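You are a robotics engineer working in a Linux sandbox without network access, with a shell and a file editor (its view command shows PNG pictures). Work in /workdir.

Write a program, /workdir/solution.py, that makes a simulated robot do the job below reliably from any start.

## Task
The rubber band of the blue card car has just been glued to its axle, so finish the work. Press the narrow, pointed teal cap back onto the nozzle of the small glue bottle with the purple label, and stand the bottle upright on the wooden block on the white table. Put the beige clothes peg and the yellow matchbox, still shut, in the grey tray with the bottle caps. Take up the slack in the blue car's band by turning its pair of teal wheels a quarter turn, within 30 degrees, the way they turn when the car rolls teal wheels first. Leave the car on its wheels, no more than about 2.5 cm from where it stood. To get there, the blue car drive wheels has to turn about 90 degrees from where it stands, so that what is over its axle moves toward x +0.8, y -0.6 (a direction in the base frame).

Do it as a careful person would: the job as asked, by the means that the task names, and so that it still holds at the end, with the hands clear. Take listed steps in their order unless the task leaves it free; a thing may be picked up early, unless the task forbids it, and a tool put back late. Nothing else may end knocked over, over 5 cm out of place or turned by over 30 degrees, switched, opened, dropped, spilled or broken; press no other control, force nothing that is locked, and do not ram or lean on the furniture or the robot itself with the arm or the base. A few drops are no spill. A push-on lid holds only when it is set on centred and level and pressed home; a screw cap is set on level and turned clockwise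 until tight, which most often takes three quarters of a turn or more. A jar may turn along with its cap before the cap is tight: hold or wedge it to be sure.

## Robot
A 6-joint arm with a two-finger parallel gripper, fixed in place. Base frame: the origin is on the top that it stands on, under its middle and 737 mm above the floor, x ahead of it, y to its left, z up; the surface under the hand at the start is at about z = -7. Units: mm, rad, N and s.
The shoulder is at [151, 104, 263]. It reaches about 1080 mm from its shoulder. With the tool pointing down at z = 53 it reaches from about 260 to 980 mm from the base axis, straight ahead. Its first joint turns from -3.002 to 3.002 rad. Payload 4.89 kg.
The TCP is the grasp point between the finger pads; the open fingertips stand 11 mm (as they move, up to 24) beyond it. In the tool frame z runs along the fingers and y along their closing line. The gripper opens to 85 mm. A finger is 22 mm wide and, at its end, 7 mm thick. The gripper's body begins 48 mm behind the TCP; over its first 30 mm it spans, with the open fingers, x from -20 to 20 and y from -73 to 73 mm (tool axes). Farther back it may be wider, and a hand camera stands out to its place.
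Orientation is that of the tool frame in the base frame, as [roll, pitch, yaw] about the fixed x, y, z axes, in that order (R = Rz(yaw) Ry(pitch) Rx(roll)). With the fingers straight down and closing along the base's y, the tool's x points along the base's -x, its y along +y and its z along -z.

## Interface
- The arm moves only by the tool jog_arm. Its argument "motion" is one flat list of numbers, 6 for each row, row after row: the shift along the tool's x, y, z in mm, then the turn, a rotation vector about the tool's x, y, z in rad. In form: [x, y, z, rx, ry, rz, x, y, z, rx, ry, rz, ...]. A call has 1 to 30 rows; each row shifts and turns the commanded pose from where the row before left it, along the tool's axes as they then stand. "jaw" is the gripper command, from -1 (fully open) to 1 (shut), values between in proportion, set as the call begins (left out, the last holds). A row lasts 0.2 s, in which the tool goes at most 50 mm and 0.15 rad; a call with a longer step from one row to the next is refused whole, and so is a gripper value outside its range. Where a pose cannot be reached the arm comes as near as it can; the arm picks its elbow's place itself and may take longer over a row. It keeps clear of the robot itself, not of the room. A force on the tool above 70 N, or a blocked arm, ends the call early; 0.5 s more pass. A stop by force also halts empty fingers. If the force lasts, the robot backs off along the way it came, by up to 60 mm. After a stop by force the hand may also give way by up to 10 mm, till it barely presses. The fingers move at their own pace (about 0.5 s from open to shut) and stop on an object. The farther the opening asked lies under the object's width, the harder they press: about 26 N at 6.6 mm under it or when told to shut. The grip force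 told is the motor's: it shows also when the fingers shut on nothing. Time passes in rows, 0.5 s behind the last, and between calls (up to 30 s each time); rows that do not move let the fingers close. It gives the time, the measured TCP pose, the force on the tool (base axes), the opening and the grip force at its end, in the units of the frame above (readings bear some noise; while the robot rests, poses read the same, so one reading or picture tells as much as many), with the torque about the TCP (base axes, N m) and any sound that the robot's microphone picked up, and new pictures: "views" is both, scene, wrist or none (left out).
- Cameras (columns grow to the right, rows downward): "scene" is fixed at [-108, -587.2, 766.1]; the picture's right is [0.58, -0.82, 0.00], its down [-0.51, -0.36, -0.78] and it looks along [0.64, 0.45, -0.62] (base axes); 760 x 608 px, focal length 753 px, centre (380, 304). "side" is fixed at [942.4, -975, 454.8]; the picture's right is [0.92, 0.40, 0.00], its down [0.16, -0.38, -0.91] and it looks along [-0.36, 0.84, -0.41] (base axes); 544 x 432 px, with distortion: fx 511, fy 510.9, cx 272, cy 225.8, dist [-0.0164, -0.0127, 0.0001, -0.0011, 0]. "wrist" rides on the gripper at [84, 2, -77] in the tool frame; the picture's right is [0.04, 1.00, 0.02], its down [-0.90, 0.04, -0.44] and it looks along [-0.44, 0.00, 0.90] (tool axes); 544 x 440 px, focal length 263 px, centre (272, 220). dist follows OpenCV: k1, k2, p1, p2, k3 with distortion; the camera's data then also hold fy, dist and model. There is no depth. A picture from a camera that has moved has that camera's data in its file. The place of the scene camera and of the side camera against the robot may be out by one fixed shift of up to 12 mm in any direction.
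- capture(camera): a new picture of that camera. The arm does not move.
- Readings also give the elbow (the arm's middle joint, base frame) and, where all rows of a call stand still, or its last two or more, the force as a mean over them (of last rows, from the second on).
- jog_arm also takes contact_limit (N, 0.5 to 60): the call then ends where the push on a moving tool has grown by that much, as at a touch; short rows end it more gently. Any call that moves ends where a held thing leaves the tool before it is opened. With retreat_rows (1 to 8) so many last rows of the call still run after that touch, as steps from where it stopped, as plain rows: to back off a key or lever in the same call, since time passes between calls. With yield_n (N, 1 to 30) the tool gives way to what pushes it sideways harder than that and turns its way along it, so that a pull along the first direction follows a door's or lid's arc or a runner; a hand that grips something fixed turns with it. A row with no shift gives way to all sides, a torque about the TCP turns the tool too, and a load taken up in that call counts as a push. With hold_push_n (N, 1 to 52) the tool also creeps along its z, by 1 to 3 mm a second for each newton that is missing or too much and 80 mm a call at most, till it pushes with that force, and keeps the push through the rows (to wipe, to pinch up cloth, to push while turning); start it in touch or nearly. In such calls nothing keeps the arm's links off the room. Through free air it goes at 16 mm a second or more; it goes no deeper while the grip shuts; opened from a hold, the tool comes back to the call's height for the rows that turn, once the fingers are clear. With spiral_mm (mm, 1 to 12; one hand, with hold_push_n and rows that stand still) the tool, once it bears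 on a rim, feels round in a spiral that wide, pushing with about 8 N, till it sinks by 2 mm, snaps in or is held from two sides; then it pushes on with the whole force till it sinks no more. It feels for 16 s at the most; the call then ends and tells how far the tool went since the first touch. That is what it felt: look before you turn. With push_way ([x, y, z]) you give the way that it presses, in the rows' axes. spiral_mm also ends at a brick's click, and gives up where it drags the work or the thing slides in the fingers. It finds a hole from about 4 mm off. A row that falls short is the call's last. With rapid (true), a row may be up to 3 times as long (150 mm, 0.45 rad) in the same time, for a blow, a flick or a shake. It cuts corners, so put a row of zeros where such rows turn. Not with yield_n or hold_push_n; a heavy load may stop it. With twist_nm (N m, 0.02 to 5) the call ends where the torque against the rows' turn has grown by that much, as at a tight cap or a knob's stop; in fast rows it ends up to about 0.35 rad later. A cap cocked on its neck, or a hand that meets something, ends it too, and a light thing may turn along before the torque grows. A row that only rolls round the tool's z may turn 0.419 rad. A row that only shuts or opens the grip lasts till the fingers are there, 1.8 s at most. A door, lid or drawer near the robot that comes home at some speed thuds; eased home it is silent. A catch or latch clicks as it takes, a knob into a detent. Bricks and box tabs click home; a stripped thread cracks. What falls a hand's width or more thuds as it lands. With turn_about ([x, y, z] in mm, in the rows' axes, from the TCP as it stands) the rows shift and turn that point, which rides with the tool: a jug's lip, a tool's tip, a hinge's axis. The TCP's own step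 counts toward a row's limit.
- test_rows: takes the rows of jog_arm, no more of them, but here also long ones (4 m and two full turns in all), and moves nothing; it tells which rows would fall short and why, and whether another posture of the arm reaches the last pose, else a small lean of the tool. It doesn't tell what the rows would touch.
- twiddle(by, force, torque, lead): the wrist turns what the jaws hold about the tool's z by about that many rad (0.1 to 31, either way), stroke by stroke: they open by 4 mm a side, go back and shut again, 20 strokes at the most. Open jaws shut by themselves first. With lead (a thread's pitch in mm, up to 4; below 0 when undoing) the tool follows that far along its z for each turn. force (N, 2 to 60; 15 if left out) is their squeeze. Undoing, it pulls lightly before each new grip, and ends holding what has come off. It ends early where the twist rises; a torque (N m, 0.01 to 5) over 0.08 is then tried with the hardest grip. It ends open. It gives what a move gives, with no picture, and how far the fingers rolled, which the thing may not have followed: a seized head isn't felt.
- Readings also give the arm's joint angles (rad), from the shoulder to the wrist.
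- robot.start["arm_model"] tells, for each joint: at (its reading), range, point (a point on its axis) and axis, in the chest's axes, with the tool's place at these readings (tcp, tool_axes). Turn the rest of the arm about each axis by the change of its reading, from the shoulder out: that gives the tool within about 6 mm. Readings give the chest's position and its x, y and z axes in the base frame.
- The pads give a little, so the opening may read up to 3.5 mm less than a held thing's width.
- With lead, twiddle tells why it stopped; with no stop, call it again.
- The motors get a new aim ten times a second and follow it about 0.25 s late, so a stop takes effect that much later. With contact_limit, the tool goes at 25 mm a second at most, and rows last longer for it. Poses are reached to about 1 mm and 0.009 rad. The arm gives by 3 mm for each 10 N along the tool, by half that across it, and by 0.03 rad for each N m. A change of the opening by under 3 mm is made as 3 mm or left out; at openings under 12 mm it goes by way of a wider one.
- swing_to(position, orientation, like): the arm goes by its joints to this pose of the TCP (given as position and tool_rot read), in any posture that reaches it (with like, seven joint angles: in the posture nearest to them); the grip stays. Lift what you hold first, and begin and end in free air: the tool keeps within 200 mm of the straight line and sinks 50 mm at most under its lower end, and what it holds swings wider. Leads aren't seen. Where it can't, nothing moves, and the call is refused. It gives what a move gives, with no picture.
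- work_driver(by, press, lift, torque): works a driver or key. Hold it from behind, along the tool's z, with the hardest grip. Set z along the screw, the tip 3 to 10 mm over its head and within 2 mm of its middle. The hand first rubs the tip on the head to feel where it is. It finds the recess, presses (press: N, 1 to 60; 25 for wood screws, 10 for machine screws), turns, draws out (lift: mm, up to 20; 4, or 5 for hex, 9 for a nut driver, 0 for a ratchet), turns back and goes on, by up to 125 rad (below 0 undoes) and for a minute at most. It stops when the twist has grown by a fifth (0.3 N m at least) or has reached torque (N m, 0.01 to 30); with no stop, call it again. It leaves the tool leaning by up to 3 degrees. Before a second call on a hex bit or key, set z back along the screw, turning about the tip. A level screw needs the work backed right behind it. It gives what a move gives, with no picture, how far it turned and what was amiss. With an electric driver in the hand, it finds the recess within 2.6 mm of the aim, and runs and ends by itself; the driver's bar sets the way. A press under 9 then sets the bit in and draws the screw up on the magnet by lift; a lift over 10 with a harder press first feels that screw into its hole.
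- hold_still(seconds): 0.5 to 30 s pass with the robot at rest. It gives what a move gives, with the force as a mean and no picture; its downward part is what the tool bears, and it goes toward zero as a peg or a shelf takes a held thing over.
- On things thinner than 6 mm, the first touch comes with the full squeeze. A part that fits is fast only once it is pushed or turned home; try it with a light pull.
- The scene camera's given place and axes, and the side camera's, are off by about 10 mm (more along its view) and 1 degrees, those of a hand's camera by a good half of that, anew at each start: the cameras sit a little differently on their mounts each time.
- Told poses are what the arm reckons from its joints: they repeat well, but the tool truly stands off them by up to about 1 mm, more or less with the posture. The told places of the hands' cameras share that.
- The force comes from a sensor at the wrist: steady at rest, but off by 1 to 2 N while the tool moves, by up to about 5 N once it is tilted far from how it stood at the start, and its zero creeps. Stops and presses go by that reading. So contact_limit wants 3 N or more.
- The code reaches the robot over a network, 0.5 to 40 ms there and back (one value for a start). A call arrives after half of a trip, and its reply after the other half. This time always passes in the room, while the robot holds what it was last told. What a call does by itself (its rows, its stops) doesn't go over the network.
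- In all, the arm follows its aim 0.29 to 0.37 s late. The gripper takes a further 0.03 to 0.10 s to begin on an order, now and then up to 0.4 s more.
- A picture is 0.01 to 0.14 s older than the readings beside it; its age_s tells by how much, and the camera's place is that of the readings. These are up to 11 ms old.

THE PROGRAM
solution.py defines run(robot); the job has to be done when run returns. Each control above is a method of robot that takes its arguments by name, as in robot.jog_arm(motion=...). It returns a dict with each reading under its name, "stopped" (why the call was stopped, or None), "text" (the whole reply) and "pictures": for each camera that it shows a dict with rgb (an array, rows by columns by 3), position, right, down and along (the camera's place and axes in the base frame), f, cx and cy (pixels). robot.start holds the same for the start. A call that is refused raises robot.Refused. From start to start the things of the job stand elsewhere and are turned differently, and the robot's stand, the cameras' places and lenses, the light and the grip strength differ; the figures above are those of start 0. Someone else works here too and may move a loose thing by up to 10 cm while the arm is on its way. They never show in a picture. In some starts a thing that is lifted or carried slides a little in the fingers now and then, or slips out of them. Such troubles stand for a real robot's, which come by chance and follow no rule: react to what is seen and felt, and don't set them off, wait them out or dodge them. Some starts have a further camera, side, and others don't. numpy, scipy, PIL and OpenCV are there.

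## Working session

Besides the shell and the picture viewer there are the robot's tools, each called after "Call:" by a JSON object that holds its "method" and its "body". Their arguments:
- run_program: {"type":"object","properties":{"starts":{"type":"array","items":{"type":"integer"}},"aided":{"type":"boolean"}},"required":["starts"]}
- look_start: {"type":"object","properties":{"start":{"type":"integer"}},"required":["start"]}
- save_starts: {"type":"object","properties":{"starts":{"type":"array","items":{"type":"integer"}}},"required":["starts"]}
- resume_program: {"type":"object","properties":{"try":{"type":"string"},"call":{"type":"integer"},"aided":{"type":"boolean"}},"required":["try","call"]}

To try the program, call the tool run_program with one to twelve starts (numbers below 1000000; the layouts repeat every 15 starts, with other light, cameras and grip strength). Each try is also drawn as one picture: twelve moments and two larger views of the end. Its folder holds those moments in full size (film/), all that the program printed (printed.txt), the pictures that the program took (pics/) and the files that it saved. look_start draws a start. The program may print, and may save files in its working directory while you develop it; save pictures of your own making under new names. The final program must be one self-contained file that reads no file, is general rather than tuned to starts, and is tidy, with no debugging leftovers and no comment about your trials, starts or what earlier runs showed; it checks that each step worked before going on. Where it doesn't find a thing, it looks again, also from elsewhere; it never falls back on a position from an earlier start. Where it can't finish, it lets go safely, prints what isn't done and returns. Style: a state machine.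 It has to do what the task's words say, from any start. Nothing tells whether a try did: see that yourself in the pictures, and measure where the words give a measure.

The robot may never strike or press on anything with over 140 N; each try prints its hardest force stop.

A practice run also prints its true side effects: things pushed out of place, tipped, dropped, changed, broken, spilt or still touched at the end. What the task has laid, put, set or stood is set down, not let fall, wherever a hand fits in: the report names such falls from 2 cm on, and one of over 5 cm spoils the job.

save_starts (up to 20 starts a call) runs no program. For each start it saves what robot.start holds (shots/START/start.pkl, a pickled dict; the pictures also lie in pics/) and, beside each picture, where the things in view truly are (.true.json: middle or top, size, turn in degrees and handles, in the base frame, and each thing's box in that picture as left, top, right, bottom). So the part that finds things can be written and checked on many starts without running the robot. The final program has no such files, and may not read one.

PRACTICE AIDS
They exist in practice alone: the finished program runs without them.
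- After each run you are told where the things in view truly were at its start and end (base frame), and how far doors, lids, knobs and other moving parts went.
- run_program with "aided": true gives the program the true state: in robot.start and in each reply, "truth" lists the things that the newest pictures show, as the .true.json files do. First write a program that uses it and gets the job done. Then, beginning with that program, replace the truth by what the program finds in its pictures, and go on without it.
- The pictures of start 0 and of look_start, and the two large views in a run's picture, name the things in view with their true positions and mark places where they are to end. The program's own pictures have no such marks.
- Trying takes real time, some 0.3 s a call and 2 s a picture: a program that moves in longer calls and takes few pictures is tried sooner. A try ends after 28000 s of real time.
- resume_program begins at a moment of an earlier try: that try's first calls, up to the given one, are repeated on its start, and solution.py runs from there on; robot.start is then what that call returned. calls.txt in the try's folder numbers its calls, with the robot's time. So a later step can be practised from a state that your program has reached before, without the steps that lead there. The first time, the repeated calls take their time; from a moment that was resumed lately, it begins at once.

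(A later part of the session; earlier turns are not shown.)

```bash
cd /workdir && ls -la . src runs | head -120
```

```text
.:
total 96
drwxr-xr-x  8 agent agent  4096 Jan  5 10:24 .
drwxr-xr-x 22 root  root   4096 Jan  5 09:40 ..
-rw-r--r--  1 agent agent   481 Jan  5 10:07 dev.py
-rw-r--r--  1 agent agent  2544 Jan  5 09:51 lib0.py
-rw-r--r--  1 agent agent   813 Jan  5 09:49 mont.py
drwxr-xr-x  2 agent agent  4096 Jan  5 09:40 pics
drwxr-xr-x 20 agent agent  4096 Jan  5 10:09 runs
drwxr-xr-x 22 agent agent  4096 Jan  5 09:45 shots
-rw-r--r--  1 agent agent 10102 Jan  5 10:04 solution.py
drwxr-xr-x  2 agent agent  4096 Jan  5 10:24 src
drwxr-xr-x  3 agent agent  4096 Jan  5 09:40 start0
-rw-r--r--  1 agent agent  1018 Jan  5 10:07 t_cal.py
-rw-r--r--  1 agent agent   614 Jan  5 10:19 t_car.py
-rw-r--r--  1 agent agent  1556 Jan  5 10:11 t_col.py
-rw-r--r--  1 agent agent   454 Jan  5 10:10 t_fin.py
-rw-r--r--  1 agent agent  1689 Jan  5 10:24 t_find.py
-rw-r--r--  1 agent agent   747 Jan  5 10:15 t_lab.py
-rw-r--r--  1 agent agent  2818 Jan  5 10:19 t_shape.py
-rw-r--r--  1 agent agent   302 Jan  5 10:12 t_tray.py
-rw-r--r--  1 agent agent   790 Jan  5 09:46 tab.py
drwxr-xr-x  2 agent agent  4096 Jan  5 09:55 v

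runs:
total 80
drwxr-xr-x 20 agent agent 4096 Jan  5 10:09 .
drwxr-xr-x  8 agent agent 4096 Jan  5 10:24 ..
drwxr-xr-x  4 agent agent 4096 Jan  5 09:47 002_start0
drwxr-xr-x  4 agent agent 4096 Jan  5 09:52 003_start0
drwxr-xr-x  4 agent agent 4096 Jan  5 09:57 004_start0
drwxr-xr-x  4 agent agent 4096 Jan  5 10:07 005_start0
drwxr-xr-x  4 agent agent 4096 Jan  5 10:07 005_start1
drwxr-xr-x  4 agent agent 4096 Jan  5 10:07 005_start10
drwxr-xr-x  4 agent agent 4096 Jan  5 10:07 005_start14
drwxr-xr-x  4 agent agent 4096 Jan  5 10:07 005_start3
drwxr-xr-x  4 agent agent 4096 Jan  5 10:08 005_start7
drwxr-xr-x  4 agent agent 4096 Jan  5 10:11 006_start17
drwxr-xr-x  4 agent agent 4096 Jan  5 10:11 006_start19
drwxr-xr-x  4 agent agent 4096 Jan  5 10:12 006_start20
drwxr-xr-x  4 agent agent 4096 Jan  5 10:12 006_start21
drwxr-xr-x  4 agent agent 4096 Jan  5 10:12 006_start23
drwxr-xr-x  4 agent agent 4096 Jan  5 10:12 006_start24
drwxr-xr-x  4 agent agent 4096 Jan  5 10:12 006_start26
drwxr-xr-x  4 agent agent 4096 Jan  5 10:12 006_start27
drwxr-xr-x  4 agent agent 4096 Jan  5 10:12 006_start28

src:
total 52
drwxr-xr-x 2 agent agent  4096 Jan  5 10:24 .
drwxr-xr-x 8 agent agent  4096 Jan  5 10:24 ..
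-rw-r--r-- 1 agent agent  8023 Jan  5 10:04 a_arm.py
-rw-r--r-- 1 agent agent  9347 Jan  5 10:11 b_view.py
-rw-r--r-- 1 agent agent  4911 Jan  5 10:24 c_fit.py
-rw-r--r-- 1 agent agent 10644 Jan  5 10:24 d_things.py
-rw-r--r-- 1 agent agent  2079 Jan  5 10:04 x_collect.py
```

```bash
cd /workdir && cat src/a_arm.py src/b_view.py
```

```text
"""Finish the rubber band car: cap the glue bottle, tidy up and wind the drive wheels.

Units are mm, rad and N, in the robot's base frame.
"""
from dataclasses import dataclass, replace
from functools import cached_property

import cv2
import numpy as np
from scipy import ndimage, sparse
from scipy.optimize import least_squares
from scipy.sparse.csgraph import dijkstra
from scipy.spatial.transform import Rotation

UP = np.array([0.0, 0.0, 1.0])
FULL_GAP = 85.0
FINGER_WIDTH = 22.0
FINGER_THICKNESS = 7.0


class Setback(Exception):
    """A step did not work out and has to be tried afresh."""


# ---------------------------------------------------------------- geometry

def wrap(angle, period=2 * np.pi):
    return (angle + period / 2) % period - period / 2


def heading(yaw):
    return np.array([np.cos(yaw), np.sin(yaw), 0.0])


def bearing(vector):
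    return float(np.arctan2(vector[1], vector[0]))


def at(place, z):
    return np.array([place[0], place[1], z], float)


def apart(a, b):
    """Horizontal distance between two places."""
    return float(np.hypot(a[0] - b[0], a[1] - b[1]))


def turned(yaw, pitch=0.0):
    """Rotation that raises the x axis by pitch and then turns it to yaw."""
    cy, sy, cp, sp = np.cos(yaw), np.sin(yaw), np.cos(pitch), np.sin(pitch)
    return np.array([[cy * cp, -sy, -cy * sp], [sy * cp, cy, -sy * sp], [sp, 0.0, cp]])


def tip_length(gap):
    """How far the fingertips stand beyond the TCP at this opening."""
    return float(np.interp(gap, [0, 20, 40, 55, 70, 85], [24.3, 24.0, 22.3, 19.8, 16.2, 11.0]))


@dataclass(frozen=True)
class Pose:
    """A tool pose with a level closing line.

    The hand camera looks towards yaw, and a positive pitch points the fingers that way too.
    """
    point: np.ndarray
    yaw: float
    pitch: float = 0.0

    @property
    def axes(self):
        return turned(self.yaw, self.pitch) * [-1.0, 1.0, -1.0]

    def shifted(self, shift):
        return replace(self, point=self.point + shift)

    def at_height(self, z):
        return replace(self, point=at(self.point, z))

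    @staticmethod
    def of_tips(place, lowest, gap, yaw, pitch=0.0):
        """The pose with the fingertips over place and their lowest corner at that height."""
        tips = at(place, lowest + FINGER_WIDTH / 2 * abs(np.sin(pitch)))
        return Pose(tips + turned(yaw, pitch)[:, 2] * tip_length(gap), yaw, pitch)


# ---------------------------------------------------------------- the arm

class Arm:
    """Absolute moves, reach and readings on top of the robot's relative jogs."""

    def __init__(self, robot):
        self.robot = robot
        self.reading = robot.start
        self.sounds = []
        model, chest = robot.start["arm_model"], np.array(robot.start["chest position"])
        joints = np.array(model["point"]) + chest
        across = np.array(model["axis"][1])

        def link(a, b):
            return np.linalg.norm(np.cross(joints[b] - joints[a], across))

        self.pivot = joints[0]
        self.stretch = link(1, 3) + link(3, 4)
        self.wrist_link = apart(joints[5], joints[6])
        self.side_offset = (joints[5] - joints[0]) @ across
        self.hand_length = (np.array(model["tcp"]) + chest - joints[5]) @ model["axis"][6]
        self.roll_range = model["range"][6][1]

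    @property
    def point(self):
        return np.array(self.reading["position"], float)

    @property
    def axes(self):
        return Rotation.from_euler("xyz", self.reading["tool_rot"]).as_matrix()

    @property
    def pose(self):
        axes = self.axes
        yaw = bearing(axes[:, 1]) - np.pi / 2
        return Pose(self.point, yaw, float(np.arctan2(axes[:, 2] @ heading(yaw), -axes[2, 2])))

    @property
    def gap(self):
        return self.reading["finger_gap"]

    @property
    def force(self):
        return np.array(self.reading.get("mean force", self.reading["ft_force"]), float)

    def outward(self, place):
        """The yaw of the arm's plane when its wrist is over place."""
        radius = max(apart(place, self.pivot), 2 * abs(self.side_offset))
        return bearing(place[:2] - self.pivot[:2]) - np.arcsin(self.side_offset / radius)

    def reaches(self, pose, spare=5.0):
        x, y, z = pose.axes.T
        wrist = pose.point - self.hand_length * z
        plane = self.outward(wrist)
        link = np.cross(z, heading(plane + np.pi / 2))
        link /= np.linalg.norm(link)
        span = wrist - self.wrist_link * link - self.pivot
        ahead = span @ heading(plane)
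        roll = np.arctan2(y @ link, -x @ link)
        return (ahead > 130 and np.hypot(ahead, span[2]) < self.stretch - spare
                and abs(roll) < self.roll_range - 0.12)

    def within_reach(self, pose):
        """The nearest pose on the line through the base that the arm reaches with ease."""
        way = heading(bearing(pose.point - self.pivot))
        for shift in sorted(range(-500, 300, 10), key=abs):
            if self.reaches(pose.shifted(way * shift), spare=8.0):
                return pose.shifted(way * shift)
        raise Setback("a pose is out of reach")

    def jog(self, rows, **options):
        """Run rows, in as many calls as it takes. Tells whether they were stopped."""
        for first in range(0, len(rows), 30):
            motion = [float(value) for row in rows[first:first + 30] for value in row]
            self.reading = self.robot.jog_arm(motion=motion, **options)
            self.sounds += [line for line in self.reading["text"].splitlines() if line.startswith("heard")]
            if self.reading["stopped"]:
                return True
        return False

    def rows_through(self, poses, step):
        """Rows along straight lines, with the wrist turning the way that its range allows."""
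        rows, point, axes, start = [], self.point, self.axes, self.pose
        for goal in poses:
            planes = [self.outward(pose.point - self.hand_length * pose.axes[:, 2]) for pose in (start, goal)]
            turn = wrap(goal.yaw - planes[1]) - wrap(start.yaw - planes[0]) + wrap(planes[1] - planes[0])
            shift, nod = goal.point - start.point, goal.pitch - start.pitch
            count = int(max(np.linalg.norm(shift) / step, np.hypot(turn, nod) / 0.13)) + 1
            for part in np.arange(1, count + 1) / count:
                pose = Pose(start.point + part * shift, start.yaw + part * turn, start.pitch + part * nod)
                spin = Rotation.from_matrix(axes.T @ pose.axes).as_rotvec()
                spin *= min(1.0, 0.149 / max(np.linalg.norm(spin), 1e-9))
                rows.append([*(axes.T @ (pose.point - point)), *spin])
                point, axes = pose.point, axes @ Rotation.from_rotvec(spin).as_matrix()
            start = goal
        return rows

    def move(self, *poses, step=45.0, gap=None, within=2.0):
        """Go through free air by way of the poses and end that near the last one."""
        options = {} if gap is None else {"jaw": self.jaw(gap)}
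        for _ in range(4):
            if self.jog(self.rows_through(poses, step) + [[0.0] * 6], **options):
                raise Setback("a move was stopped: " + str(self.reading["stopped"]))
            poses = poses[-1:]
            miss = np.linalg.norm(poses[0].point - self.point)
            if miss <= within:
                return
        if miss > within + 3.0:
            raise Setback("the arm did not get where it was sent")

    def feel_to(self, pose, limit=4.0, step=5.0):
        """Go towards pose until something is touched. Tells whether it was."""
        return self.jog(self.rows_through([pose], step), contact_limit=limit)

    def nudge(self, shift):
        """Shift the commanded pose a little and take a steady force reading."""
        return self.jog([[*(self.axes.T @ shift), 0.0, 0.0, 0.0]] + [[0.0] * 6] * 3)

    @staticmethod
    def jaw(gap):
        return float(np.clip(1 - 2 * gap / FULL_GAP, -1, 1))

    def set_gap(self, gap):
        self.jog([[0.0] * 6] * 2, jaw=self.jaw(gap))


# ---------------------------------------------------------------- pictures

def box_corners(low, high):
    return np.array([[x, y, z] for x in (low[0], high[0]) for y in (low[1], high[1])
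                     for z in (low[2], high[2])], float)


def gripper_parts(gap):
    """Corners of the gripper's convex parts in the tool frame."""
    tip, inner = tip_length(gap), gap / 2
    finger = [box_corners((-11, inner, tip - 40), (11, inner + 8, tip)),
              box_corners((-8, inner, tip - 50), (8, inner + 14, tip - 14)),
              np.vstack([box_corners((-19, inner, tip - 52), (19, inner + 16, tip - 38)),
                         box_corners((-19, 6, -80), (19, 73, -62)),
                         box_corners((-14, 50, tip - 75), (14, 64 + gap / 9, tip - 80 + gap / 2.6))])]
    return finger + [part * [1, -1, 1] for part in finger] + [box_corners((-30, -38, -80), (30, 38, -48))]


class View:
    """A picture with the place of its camera, and the hand if the camera rides on it."""

    def __init__(self, picture, tool=None, mount=np.zeros(6)):
        self.picture, self.tool = picture, tool
        self.rgb = np.asarray(picture["rgb"], np.uint8)
        self.focal = float(picture["f"])
        self.centre = np.array([picture["cx"], picture["cy"]], float) - 0.5
        self.position = np.array(picture["position"], float)
        self.axes = np.array([picture["right"], picture["down"], picture["along"]], float)
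        if tool is not None:
            tool_axes = tool[1]
            self.position = self.position + tool_axes @ mount[:3]
            self.axes = self.axes @ Rotation.from_rotvec(tool_axes @ mount[3:]).as_matrix().T
        if "dist" in picture:
            lens = np.array([[self.focal, 0, self.centre[0]], [0, picture["fy"], self.centre[1]], [0, 0, 1]])
            ideal = lens.copy()
            ideal[1, 1] = self.focal
            self.rgb = cv2.undistort(self.rgb, lens, np.array(picture["dist"], float), None, ideal)

    def project(self, points):
        local = (points - self.position) @ self.axes.T
        return local[..., :2] / np.maximum(local[..., 2:], 1.0) * self.focal + self.centre

    def rays(self, pixels):
        flat = (np.asarray(pixels, float) - self.centre) / self.focal
        rays = np.concatenate([flat, np.ones_like(flat[..., :1])], -1) @ self.axes
        return rays / np.linalg.norm(rays, axis=-1, keepdims=True)

    def cast(self, pixels, z):
        """Where the pixels' rays meet the level plane at z."""
        rays = self.rays(pixels)
        return self.position + rays * (z - self.position[2]) / np.minimum(rays[..., 2:], -0.02)

    def grain(self, point):
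        """Millimetres per pixel at a point."""
        return max((point - self.position) @ self.axes[2], 1.0) / self.focal

    def outline(self, points):
        """Mask of the convex hull of the points."""
        mask = np.zeros(self.rgb.shape[:2], np.uint8)
        pixels = np.clip(self.project(points), -5000, 5000).round().astype(np.int32)
        return cv2.fillConvexPoly(mask, cv2.convexHull(pixels), 1) > 0

    def sample(self, image, points):
        """The image's values at a grid of points, zero outside the picture."""
        pixels = np.clip(self.project(points), -9, 9999).astype(np.float32)
        return cv2.remap(image.astype(np.float32), pixels, None, cv2.INTER_LINEAR)

    @cached_property
    def clear(self):
        """Pixels that the gripper does not cover."""
        covered = np.zeros(self.rgb.shape[:2], bool)
        if self.tool is not None:
            point, axes, gap = self.tool
            for part in gripper_parts(gap):
                covered |= self.outline(part @ axes.T + point)
        covered[[0, -1]] = covered[:, [0, -1]] = True
        return ~ndimage.binary_dilation(covered, iterations=2)

    @cached_property
    def balanced(self):
        """The picture scaled so that the white table is (1, 1, 1)."""
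        image = cv2.GaussianBlur(self.rgb.astype(np.float32), (0, 0), 0.6) + 1
        pixels = image[self.clear][::7]
        level = pixels.mean(1)
        pixels = pixels[(level >= np.percentile(level, 35)) & (level <= np.percentile(level, 85))]
        tint = np.median(pixels / pixels.mean(1, keepdims=True), 0)
        return image / (tint * np.median(pixels)).astype(np.float32)

    @cached_property
    def hsv(self):
        return cv2.split(cv2.cvtColor(self.balanced, cv2.COLOR_RGB2HSV))

    @cached_property
    def vividness(self):
        """Saturation, damped in the dark, which light and shade hardly change."""
        _, saturation, value = self.hsv
        return saturation * value / (value + 0.12)


def level_grid(centre, half, cell, z):
    """Points of a level square around centre; rows run along y, columns along x."""
    steps = np.arange(-half, half + cell / 2, cell)
    x, y = np.meshgrid(centre[0] + steps, centre[1] + steps)
    return np.stack([x, y, np.full_like(x, z)], -1)


def match_marks(views, centre, table):
    """Pairs of pixels that show the same coloured corner in two views."""
    half, cell = 420.0, 1.2
    grid = level_grid(centre, half, cell, table)
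    plans = [np.clip(view.sample(view.vividness, grid) * 330 - 25, 0, 255).astype(np.uint8) for view in views]
    usable = []
    for view in views:
        steep = np.linalg.norm(grid - view.position, axis=-1) < 1.7 * (view.position[2] - table)
        seen = view.sample(ndimage.binary_erosion(view.clear, iterations=14), grid) > 0.5
        usable.append(cv2.erode((steep & seen).astype(np.uint8), np.ones((15, 15), np.uint8)))
    flow = dict(winSize=(15, 15), maxLevel=3)
    matches = []
    for second in range(len(views)):
        for first in range(second):
            marks = cv2.goodFeaturesToTrack(plans[first], 90, 0.01, 7, mask=usable[first] & usable[second],
                                            blockSize=5)
            if marks is None:
                continue
            there, found, error = cv2.calcOpticalFlowPyrLK(plans[first], plans[second], marks, None, **flow)
            back, _, _ = cv2.calcOpticalFlowPyrLK(plans[second], plans[first], there, None, **flow)
            good = (found[:, 0] > 0) & (np.linalg.norm(back - marks, axis=2)[:, 0] < 0.4) & (error[:, 0] < 14)
            if good.any():
                points = [np.c_[cells[good, 0] * cell + grid[0, 0, :2], np.full(good.sum(), table)]
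                          for cells in (marks, there)]
                matches.append((first, second, views[first].project(points[0]), views[second].project(points[1])))
    return matches


def steepest_rise(places, profile):
    slope = ndimage.gaussian_filter1d(profile, 3, order=1)
    peaks, _ = ndimage.label(slope > 0.6 * slope.max())
    weights = (slope - 0.6 * slope.max()) * (peaks == peaks[slope.argmax()]) + 1e-12
    return float(weights @ places / weights.sum())


def fingertip_corners(views):
    """Tool-frame places at which the outer corners of the open fingertips appear."""
    view = views[0]
    point, axes, gap = view.tool
    shade = np.median([other.hsv[2] for other in views], 0)
    outward, onward = np.arange(gap / 2 + 2, gap / 2 + 12, 0.1), np.arange(0, 15, 0.1)
    corners = []
    for side in (1, -1):
        y, z = np.meshgrid(outward * side, onward)
        face = view.sample(shade, np.stack([np.full_like(y, FINGER_WIDTH / 2), y, z], -1) @ axes.T + point)
        end = steepest_rise(onward, face[:, :25].mean(1))
        edge = steepest_rise(outward, face[(onward > end - 5) & (onward < end - 1.5)].mean(0))
        corners.append([FINGER_WIDTH / 2, side * edge, end])
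    return np.array(corners)


def calibrate_mount(views, matches):
    """The hand camera's shift and turn against its told place, and the marks' places in space.

    Rays to the same mark have to meet, and the open fingertips have to appear where they are.
    """
    point, axes, gap = views[0].tool
    corners = np.array([[FINGER_WIDTH / 2, side * (gap / 2 + 6.6), 8.45] for side in (1, -1)]) @ axes.T + point
    spread = np.array([6.0, 6.0, 6.0, 0.012, 0.012, 0.012])

    def mounted(mount):
        return [View(view.picture, view.tool, mount) for view in views]

    def meet(moved):
        misses, points = [], []
        for first, second, here, there in matches:
            a, b = moved[first].rays(here), moved[second].rays(there)
            base, normal = moved[second].position - moved[first].position, np.cross(a, b)
            sine = np.linalg.norm(normal, axis=1) + 1e-9
            misses.append(normal @ base / sine)
            points.append(moved[first].position + a * (np.sum(np.cross(base, b) * normal, 1) / sine ** 2)[:, None])
        return np.concatenate(misses), np.concatenate(points)

    def errors(mount, tips):
        moved = mounted(mount)
        fingers = [] if tips is None else np.tile(0.15 * (moved[0].project(corners) - tips).ravel(), 300)
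        return np.r_[meet(moved)[0], fingers, 0.3 * mount / spread]

    mount, tips = np.zeros(6), None
    for tolerance in (3.0, 1.0, 0.7, 0.4):
        if tolerance < 1.0:
            moved = mounted(mount)
            tips = moved[0].project(fingertip_corners(moved) @ axes.T + point)
        mount = least_squares(errors, mount, args=(tips,), x_scale=spread, loss="cauchy", f_scale=tolerance).x
    misses, points = meet(mounted(mount))
    return mount, points[np.abs(misses) < 0.6]
```

```bash
cd /workdir && cat src/c_fit.py src/d_things.py
```

```text
# ---------------------------------------------------------------- outlines

@dataclass(frozen=True)
class Colour:
    """Hues (degrees) and least saturation of single pixels, and the ranges for a whole patch."""
    hues: tuple
    least: float
    patch_hues: tuple
    patch_saturations: tuple

    def mask(self, view):
        hue, saturation, value = view.hsv
        return ((hue >= self.hues[0]) & (hue <= self.hues[1])
                & (saturation > self.least) & (saturation * value > 0.028))

    def suits(self, blob):
        hue, saturation = blob.tone
        return (self.patch_hues[0] <= hue <= self.patch_hues[1]
                and self.patch_saturations[0] <= saturation <= self.patch_saturations[1])


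CAP_TEAL = Colour((168, 205), 0.22, (173, 198), (0.3, 1.0))
WHEEL_TEAL = Colour((145, 178), 0.25, (148, 174), (0.3, 1.0))
PURPLE = Colour((238, 300), 0.09, (248, 280), (0.12, 0.62))
WOOD = Colour((20, 47), 0.19, (28, 43), (0.22, 0.58))
YELLOW = Colour((41, 66), 0.36, (44, 58), (0.42, 1.0))
BLUE = Colour((224, 256), 0.3, (231, 250), (0.42, 1.0))

COMPASS = np.array([heading(angle)[:2] for angle in np.linspace(0, 2 * np.pi, 32, endpoint=False)])


def morph(mask, operation, radius):
    width = 2 * int(round(radius)) + 1
    kernel = cv2.getStructuringElement(cv2.MORPH_ELLIPSE, (width, width))
    return cv2.morphologyEx(mask.astype(np.uint8), operation, kernel) > 0


class Blob:
    """A patch of a picture, and the rectangle that it covers on the level plane at z."""

    def __init__(self, view, contour, z):
        self.view, self.pixels = view, contour.reshape(-1, 2)
        self.area = cv2.contourArea(contour) + cv2.arcLength(contour, True) / 2
        self.extent = (self.pixels @ COMPASS.T).max(0) + 0.25
        centre, sides, angle = cv2.minAreaRect(view.cast(self.pixels, z)[:, :2].astype(np.float32))
        self.centre = at(centre, z)
        self.grain = view.grain(self.centre)
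        self.length, self.width = max(sides) + self.grain, min(sides) + self.grain
        self.yaw = np.radians(angle) + (np.pi / 2 if sides[1] > sides[0] else 0.0)

    @cached_property
    def tone(self):
        """Hue and saturation of the patch's more vivid half."""
        inside = cv2.fillPoly(np.zeros(self.view.rgb.shape[:2], np.uint8), [self.pixels], 1) > 0
        vividness = self.view.vividness[inside]
        colour = np.median(self.view.balanced[inside][vividness >= np.median(vividness)], 0)
        return cv2.cvtColor(colour[None, None], cv2.COLOR_RGB2HSV)[0, 0, :2]


def blobs_of(view, mask, z, lengths):
    contours, _ = cv2.findContours(mask.astype(np.uint8), cv2.RETR_LIST, cv2.CHAIN_APPROX_SIMPLE)
    blobs = [Blob(view, contour, z) for contour in contours if cv2.contourArea(contour, True) <= -8]
    return [blob for blob in blobs if lengths[0] <= blob.length <= lengths[1] and blob.grain < 3.2]


def sightings(views, colour, z, lengths, tidy=lambda view, mask: morph(mask, cv2.MORPH_CLOSE, 1)):
    """Groups of patches of this colour and length, one from each view, that lie at one place."""
    found = [[blob for blob in blobs_of(view, tidy(view, colour.mask(view)), z, lengths) if colour.suits(blob)]
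             for view in views]
    for blob in found[0] if all(found) else []:
        group = [min(blobs, key=lambda other: apart(other.centre, blob.centre)) for blobs in found]
        if all(apart(other.centre, blob.centre) < 50 for other in group):
            yield group


def fit_outline(blobs, shape, guess, spread):
    """Fit a convex shape(parameters, view) to blobs, with the parameters held near their guess.

    Gives the parameters and a misfit that is about 1 or less for the right thing.
    """
    guess, spread = np.array(guess, float), np.array(spread, float)

    def errors(steps):
        parameters = guess + steps * spread
        gaps = [((blob.view.project(shape(parameters, blob.view)) @ COMPASS.T).max(0) - blob.extent)
                / np.hypot(0.8, 0.6 / blob.grain) for blob in blobs]
        return np.r_[np.concatenate(gaps), 2 * steps]

    fit = least_squares(errors, np.zeros(len(guess)), max_nfev=30, ftol=1e-4)
    parameters = guess + fit.x * spread
    hulls = [cv2.convexHull(blob.view.project(shape(parameters, blob.view)).astype(np.float32)) for blob in blobs]
    filled = min(blob.area / max(cv2.contourArea(hull), 1.0) for blob, hull in zip(blobs, hulls))
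    outline = np.mean(fit.fun[:-len(guess)] ** 2)
    return parameters, float(np.sqrt(outline + fit.x @ fit.x / 6) + 6 * max(0.0, 0.6 - filled))


def lathe(profile, foot, axis, scale=1.0):
    """Points on the rings (height, radius) of a round thing."""
    across = np.cross(axis, UP if abs(axis[2]) < 0.7 else heading(0.0))
    across /= np.linalg.norm(across)
    ring = COMPASS @ np.array([across, np.cross(axis, across)])
    return np.concatenate([foot + scale * (height * axis + radius * ring) for height, radius in profile])


# ---------------------------------------------------------------- the things

# Usual sizes; each fit finds the actual one.
CAP_PROFILE = ((0.0, 7.4), (10.0, 7.2), (29.0, 5.8))
CAP_SIZE = np.array([16.0, 16.0, 29.0])
BOTTLE_SIZE = np.array([22.0, 22.0, 68.0])
CAP_SEAT = 43.0
LABEL_HEIGHTS, LABEL_RADIUS = (2.5, 25.0), 10.8
BLOCK_SIZE = np.array([89.0, 69.0, 22.0])
PEG_SIZE = np.array([69.0, 14.5, 10.0])
MATCHBOX_SIZE = np.array([53.0, 37.0, 15.0])
CHASSIS_SIZE = np.array([87.0, 42.0, 19.5])
WHEEL_RADIUS = 14.55
TRAY_SIZE = np.array([200.0, 130.0, 20.0])
UNIT_BOX = box_corners((-0.5, -0.5, 0.0), (0.5, 0.5, 1.0))


@dataclass(frozen=True)
class Thing:
    """A thing as seen: the middle of its underside, and its size along yaw, across and up.

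    A thing that does not rest on its usual face has fallen; yaw then points from base to top.
    """
    foot: np.ndarray
    yaw: float
    size: np.ndarray
    scale: float
    misfit: float
    fallen: bool = False

    @property
    def top(self):
        return self.foot[2] + self.size[2]

    def local(self, points):
        return (points - self.foot) @ turned(self.yaw)

    def inset(self, points):
        """How far the points lie inside the footprint."""
        return (self.size[:2] / 2 - np.abs(self.local(points)[..., :2])).min(-1)

    def corners(self, margin=0.0):
        return UNIT_BOX * (self.size + [2 * margin, 2 * margin, 0]) @ turned(self.yaw).T + self.foot


def fit_thing(blobs, table, shape, size, yaw=0.0, fallen=False):
    """Fit shape(foot, yaw, scale, view). Only several views can tell what the thing rests on."""
    spread = [25.0, 25.0, 25.0 if len(blobs) > 1 else 0.5, 2.0, 0.06]
    fit, misfit = fit_outline(blobs, lambda p, view: shape(p[:3], p[3], p[4], view),
                              [*at(blobs[0].centre, table), yaw, 1.0], spread)
    sunk = max(0.0, table - 6.0 - fit[2])
    return Thing(fit[:3], fit[3], size * fit[4], fit[4], misfit + sunk / 5, fallen)


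def find_cap(views, table):
    def standing(foot, yaw, scale, view):
        return lathe(CAP_PROFILE, foot, UP, scale)

    def lying(foot, yaw, scale, view):
        base = foot + scale * (CAP_SIZE[0] / 2 * UP - CAP_SIZE[2] / 2 * heading(yaw))
        return lathe(CAP_PROFILE, base, turned(yaw, -0.05)[:, 0], scale)

    for blobs in sightings(views, CAP_TEAL, table + 12, (11, 75)):
        yield fit_thing(blobs, table, standing, CAP_SIZE)
        for yaw in (blobs[0].yaw, blobs[0].yaw + np.pi):
            yield fit_thing(blobs, table, lying, CAP_SIZE[::-1], yaw, fallen=True)


def label_points(base, axis, scale, view):
    """The edges of that part of the bottle's label which faces the camera."""
    sideways = np.cross(axis, view.position - base)
    distance = np.linalg.norm(sideways) + 1e-6
    angles = np.linspace(-1, 1, 15)[:, None] * (np.arccos(min(LABEL_RADIUS * scale / distance, 0.95)) - 0.2)
    arc = (np.cos(angles) * np.cross(sideways, axis) + np.sin(angles) * sideways) * LABEL_RADIUS / distance
    return np.concatenate([base + scale * (height * axis + arc) for height in LABEL_HEIGHTS])


def find_bottle(views, table):
    def standing(foot, yaw, scale, view):
        return label_points(foot, UP, scale, view)

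    def lying(middle, yaw, scale, view):
        base = middle + scale * (LABEL_RADIUS * UP - np.mean(LABEL_HEIGHTS) * heading(yaw))
        return label_points(base, heading(yaw), scale, view)

    def neck_shows(label, yaw):
        along, across = np.meshgrid(np.arange(18.0, 50.0), np.arange(-12.0, 13.0))
        strip = np.stack([along, across, np.full_like(along, LABEL_RADIUS)], -1) @ turned(yaw).T + label.foot
        return sum(np.abs(np.diff(view.sample(view.balanced, strip), axis=0)).mean() for view in views)

    def tidy(view, mask):
        return morph(morph(mask, cv2.MORPH_OPEN, 1), cv2.MORPH_CLOSE, 3)

    for blobs in sightings(views, PURPLE, table + 14, (12, 80), tidy):
        yield fit_thing(blobs, table, standing, BOTTLE_SIZE)
        for yaw in blobs[0].yaw + np.arange(4) * np.pi / 4:
            label = fit_thing(blobs, table, lying, BOTTLE_SIZE[::-1], yaw, fallen=True)
            yaw = max((label.yaw, label.yaw + np.pi), key=lambda way: neck_shows(label, way))
            onward = label.scale * (BOTTLE_SIZE[2] / 2 - np.mean(LABEL_HEIGHTS))
            yield replace(label, foot=label.foot + onward * heading(yaw), yaw=yaw, misfit=label.misfit + 0.2)


def solid(size, taper=0.0):
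    """The shape of a box that narrows along its length."""
    corners = UNIT_BOX * size
    corners[:, 1] *= 1 - taper * np.sign(corners[:, 0])
    return lambda foot, yaw, scale, view: scale * corners @ turned(yaw).T + foot


def face(size, axis):
    """The shape of whichever of a box's two faces across that axis is nearer to the camera."""
    def shape(foot, yaw, scale, view):
        corners = solid(size)(foot, yaw, scale, view)
        faces = corners[UNIT_BOX[:, axis] > 0.1], corners[UNIT_BOX[:, axis] < 0.1]
        return min(faces, key=lambda points: np.linalg.norm(points.mean(0) - view.position))
    return shape


def pixels_for(view, table, length):
    """About how many pixels a length on the table takes up."""
    return length * view.focal / (1.15 * (view.position[2] - table))


def find_block(views, table):
    def tidy(view, mask):
        mask = morph(mask, cv2.MORPH_CLOSE, 1)
        core = morph(mask, cv2.MORPH_OPEN, pixels_for(view, table, 13))
        return mask & morph(core, cv2.MORPH_DILATE, pixels_for(view, table, 5))

    for blobs in sightings(views, WOOD, table + 15, (65, 150), tidy):
        for yaw in (blobs[0].yaw, blobs[0].yaw + np.pi / 2):
            yield fit_thing(blobs, table, solid(BLOCK_SIZE), BLOCK_SIZE, yaw)


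def find_peg(views, table):
    def without_neighbours(view, mask):
        bulky = morph(mask, cv2.MORPH_OPEN, pixels_for(view, table, 18))
        others = morph(bulky | (view.vividness > 0.56), cv2.MORPH_DILATE, 2)
        return morph(mask & ~others, cv2.MORPH_CLOSE, 1)

    def without_sticks(view, mask):
        mask = without_neighbours(view, mask)
        return mask & morph(morph(mask, cv2.MORPH_OPEN, pixels_for(view, table, 2.5)), cv2.MORPH_DILATE, 2)

    on_edge = PEG_SIZE[[0, 2, 1]]
    for tidy in (without_neighbours, without_sticks):
        for blobs in sightings(views, WOOD, table + 6, (48, 100), tidy):
            for yaw in (blobs[0].yaw, blobs[0].yaw + np.pi):
                yield fit_thing(blobs, table, solid(PEG_SIZE, taper=0.2), PEG_SIZE, yaw)
            yield fit_thing(blobs, table, solid(on_edge), on_edge, blobs[0].yaw)


def find_matchbox(views, table):
    for blobs in sightings(views, YELLOW, table + 15, (35, 110), lambda view, mask: morph(mask, cv2.MORPH_CLOSE, 2)):
        for yaw in (blobs[0].yaw, blobs[0].yaw + np.pi / 2):
            yield fit_thing(blobs, table, face(MATCHBOX_SIZE, 2), MATCHBOX_SIZE, yaw)
            for size in (MATCHBOX_SIZE[[0, 2, 1]], MATCHBOX_SIZE[[1, 2, 0]]):
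                on_edge = fit_thing(blobs, table, face(size, 1), size, yaw, fallen=True)
                yield replace(on_edge, misfit=on_edge.misfit + 0.3)


def find_car(views, table):
    """The blue chassis; its yaw points to the teal wheels."""
    def tidy(view, mask):
        return morph(morph(mask, cv2.MORPH_OPEN, 1), cv2.MORPH_CLOSE, pixels_for(view, table, 14))

    wheels = [blobs[0].centre for blobs in sightings(views[:1], WHEEL_TEAL, table + WHEEL_RADIUS, (14, 60))]
    for blobs in sightings(views, BLUE, table + CHASSIS_SIZE[2], (60, 120), tidy):
        car = fit_thing(blobs, table, face(CHASSIS_SIZE, 2), CHASSIS_SIZE, blobs[0].yaw)
        ahead = [car.local(wheel)[0] for wheel in wheels if 30 < apart(wheel, car.foot) < 72]
        if ahead and abs(np.mean(ahead)) > 25:
            yield replace(car, yaw=car.yaw + (np.pi if np.mean(ahead) < 0 else 0.0))


def vivid_discs(view, z):
    return blobs_of(view, morph(view.vividness > 0.3, cv2.MORPH_CLOSE, 1), z, (20, 58))


def find_tray(views, table):
    """A dark rectangle around a cluster of coloured bottle caps."""
    view, rim = views[-1], table + TRAY_SIZE[2]
    caps = np.array([blob.centre for blob in vivid_discs(view, table + 10) if blob.width > 16]).reshape(-1, 3)
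    run = np.linspace(-0.8, 0.8, 14)
    normals = np.repeat([[1.0, 0, 0], [-1, 0, 0], [0, 1, 0], [0, -1, 0]], len(run), 0)
    border = (normals + np.tile(run, 4)[:, None] * normals[:, [1, 0, 2]]) * TRAY_SIZE / 2
    shade = np.log(view.hsv[2])

    def contrast(trials, depth):
        axes = Rotation.from_euler("z", trials[:, 2:3]).as_matrix().transpose(0, 2, 1)
        middles = np.c_[trials[:, :2], np.full(len(trials), rim)][:, None]
        outer, inner = [(border * trials[:, 3, None, None] + side * normals) @ axes + middles
                        for side in (depth, -depth)]
        seen = view.sample(view.clear, outer) * view.sample(view.clear, inner)
        step = np.tanh((view.sample(shade, outer) - view.sample(shade, inner)) / 0.35)
        return np.where(seen > 0.99, step, 0.2).mean(1)

    seeds = []
    for cap in caps:
        cluster = caps[np.linalg.norm(caps - cap, axis=1) < 110]
        if len(cluster) >= 3 and all(apart(cluster.mean(0), seed) > 30 for seed in seeds):
            seeds.append(cluster.mean(0))
    for seed in seeds:
        best = np.array([seed[0], seed[1], 0.0, 1.0])
        for reach, counts, depth in (((50, 50, 1.5, 0), (11, 11, 24, 1), 11.0), ((9, 9, 0.1, 0.1), (7, 7, 7, 7), 5.0),
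                                     ((3, 3, 0.03, 0.03), (7, 7, 7, 7), 2.5)):
            steps = np.meshgrid(*[np.linspace(-far, far, count) for far, count in zip(reach, counts)])
            trials = best + np.stack(steps, -1).reshape(-1, 4)
            scores = contrast(trials, depth)
            best = trials[scores.argmax()]
        clarity = contrast(best[None], 6.0)[0]
        tray = Thing(at(best, table), best[2], TRAY_SIZE * best[3], best[3], 3.5 * (1 - clarity))
        floor = view.outline(tray.corners(-15.0)) & view.clear
        if np.sum(tray.inset(caps) > 8) >= 3 and floor.any() and np.median(view.vividness[floor]) < 0.2:
            yield tray


FINDERS = {"cap": find_cap, "bottle": find_bottle, "block": find_block, "peg": find_peg,
           "matchbox": find_matchbox, "car": find_car, "tray": find_tray}


def find(kind, views, table, worst=2.0):
    """The things of that kind in the views, the best match first."""
    things = []
    for thing in sorted(FINDERS[kind](views, table), key=lambda thing: thing.misfit):
        if thing.misfit < worst and all(apart(thing.foot, other.foot) > 35 for other in things):
            things.append(thing)
    return things
```

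```bash
cd /workdir && cat src/x_collect.py dev.py mont.py t_find.py
```

```text
import pickle
def run(robot):
    arm=Arm(robot); log=[]; T={}
    def upd(o):
        for t in o.get('truth') or []: T[t['name']]=t
    upd(robot.start)
    for c,p in robot.start['pictures'].items(): log.append(dict(tag='start',cam=c,pic=p,p=arm.point,R=arm.axes,gap=arm.gap,truth=robot.start['truth']))
    def snap(tag):
        o=robot.capture(camera='wrist'); upd(o)
        log.append(dict(tag=tag,cam='wrist',pic=o['pictures']['wrist'],p=arm.point,R=arm.axes,gap=arm.gap,truth=o.get('truth')))
    def cam(place,z,yaw,pitch):
        P=Pose(at(place,z),yaw,pitch); return arm.within_reach(P.shifted(-P.axes@[81,0,-76]))
    def where(*names):
        for n in names:
            if n in T: return np.array(T[n].get('centre',T[n].get('top')))
    try:
        hub=where('rubber band car','blue car drive wheels'); out=arm.outward(hub)
        for dy,z,pitch,back in [(-1.7,400,-.15,0),(0,400,-.1,0),(1.7,400,-.15,0),(2.7,300,-.45,0),(1.2,230,-.1,100),(0,200,.15,130),(-1.2,260,-.6,0),(-2.7,230,0,110)]:
            arm.move(cam(hub-back*heading(out+dy),z,out+dy,pitch)); snap('cal')
        for n in [('instant glue cap',),('instant glue bottle',),('wooden block','wooden block top'),('beige clothes peg',),('matchbox',),('rubber band car',),('cap tray',)]:
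            c=where(*n)
            if c is None: print('no',n); continue
            o=arm.outward(c)
            if n[0]=='cap tray':
                arm.move(cam(c-170*heading(o),330,o,-.3)); snap(n[0]+' high')
                arm.move(cam(c-110*heading(o),200,o,0)); snap(n[0]+' low')
                continue
            arm.move(cam(c-40*heading(o),290,o,-.2)); snap(n[0]+' high'); hi=arm.pose
            c=where(*n)
            if n[0].startswith('instant'):
                z=75 if 'cap' in n[0] else 115
                for dy in(-1.57,1.57):
                    arm.move(Pose(at(c,z),o+dy)); snap(n[0]+' low')
            else:
                arm.move(cam(c-70*heading(o),205,o,0)); snap(n[0]+' low')
            arm.move(hi)
    except Setback as e: print(e)
    pickle.dump(log,open('log.pkl','wb'))
import pickle,glob,sys,time
src=''.join(open(f).read() for f in sorted(glob.glob('/workdir/src/[a-w]_*.py')))
exec(compile(src,'all','exec'))
from mont import mont
np.set_printoptions(precision=2,suppress=True,linewidth=160)
def load(d):
    L=pickle.load(open(d+'/log.pkl','rb')); T={}
    for l in L:
        for t in l['truth'] or []: T[t['name']]=t
    return L,T
def mk(l,mount=np.zeros(6)): return View(l['pic'],(l['p'],l['R'],l['gap']) if l['cam']=='wrist' else None,mount)
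import sys,pickle,cv2,numpy as np
def mont(ims,cols,out,scale=1):
    h=max(i.shape[0] for i in ims); w=max(i.shape[1] for i in ims)
    rows=(len(ims)+cols-1)//cols
    M=np.zeros((rows*h,cols*w,3),np.uint8)
    for k,i in enumerate(ims): M[k//cols*h:k//cols*h+i.shape[0],k%cols*w:k%cols*w+i.shape[1]]=i
    if scale!=1: M=cv2.resize(M,None,fx=scale,fy=scale,interpolation=cv2.INTER_CUBIC if scale>1 else cv2.INTER_AREA)
    cv2.imwrite(out,M[...,::-1])
if __name__=='__main__':
    L=pickle.load(open(sys.argv[1]+'/log.pkl','rb'))
    idx=[int(x) for x in sys.argv[2].split(',')]
    ims=[]
    for i in idx:
        im=L[i]['pic']['rgb'].copy(); cv2.putText(im,f"{i} {L[i]['tag']}",(5,15),0,0.5,(255,0,0),1); ims.append(im)
    mont(ims,int(sys.argv[3]),'v/m.png',float(sys.argv[4]) if len(sys.argv)>4 else 1)
from dev import *
N={'cap':'instant glue cap','bottle':'instant glue bottle','block':'wooden block','peg':'beige clothes peg','matchbox':'matchbox','car':'rubber band car','tray':'cap tray'}
kinds=sys.argv[1].split(',') if len(sys.argv)>1 else N
S={k:dict(tp=[],fp=[],close=[],t=0,scene=0,cal=0) for k in kinds}
for d in sorted(glob.glob('runs/00[56]*')):
    L,T=load(d); m=np.load(d+'/mount.npy'); z0=T['matchbox']['foot_top_z'][0]
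    T['rubber band car']=dict(centre=(np.array(T['blue car drive wheels']['centre'])+T['blue car front wheels']['centre'])/2)
    V=[(l,mk(l,m)) for l in L]
    for k in kinds:
        c=T[N[k]]['centre']; t=time.time(); cal=0
        for i,(l,v) in enumerate(V):
            if i>6 and not l['tag'].startswith(N[k]): continue
            F=find(k,[v],z0,3)
            for f in F:
                good=apart(f.foot,c)<(20 if l['cam']=='wrist' else 60)
                S[k]['tp' if good else 'fp'].append((round(f.misfit,2),d[14:],i,f.foot[:2].round().tolist(),f.fallen))
                if good and i==0 and f.misfit<2: S[k]['scene']+=1
                if good and 3<=i<=6 and f.misfit<2: cal=1
        S[k]['cal']+=cal; S[k]['t']+=time.time()-t
        F=find(k,[v for l,v in V if l['tag'].startswith(N[k])][-2:],z0,3)
        if F: f=F[0]; S[k]['close'].append([*(f.foot-at(c,z0)),f.scale/T['cap tray']['size'][0]*200,f.misfit,f.fallen])
for k,s in S.items():
    print(k,'scene',s['scene'],'cal',s['cal'],'tp',len(s['tp']),np.percentile([x[0] for x in s['tp']],[50,90,100]),'t',round(s['t']/15,1),'close',len(s['close']),np.mean(s['close'],0),np.std(s['close'],0),np.max(s['close'],0)[4].round(2))
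    print('    fp',len(s['fp']),sorted(s['fp'])[:5])
```

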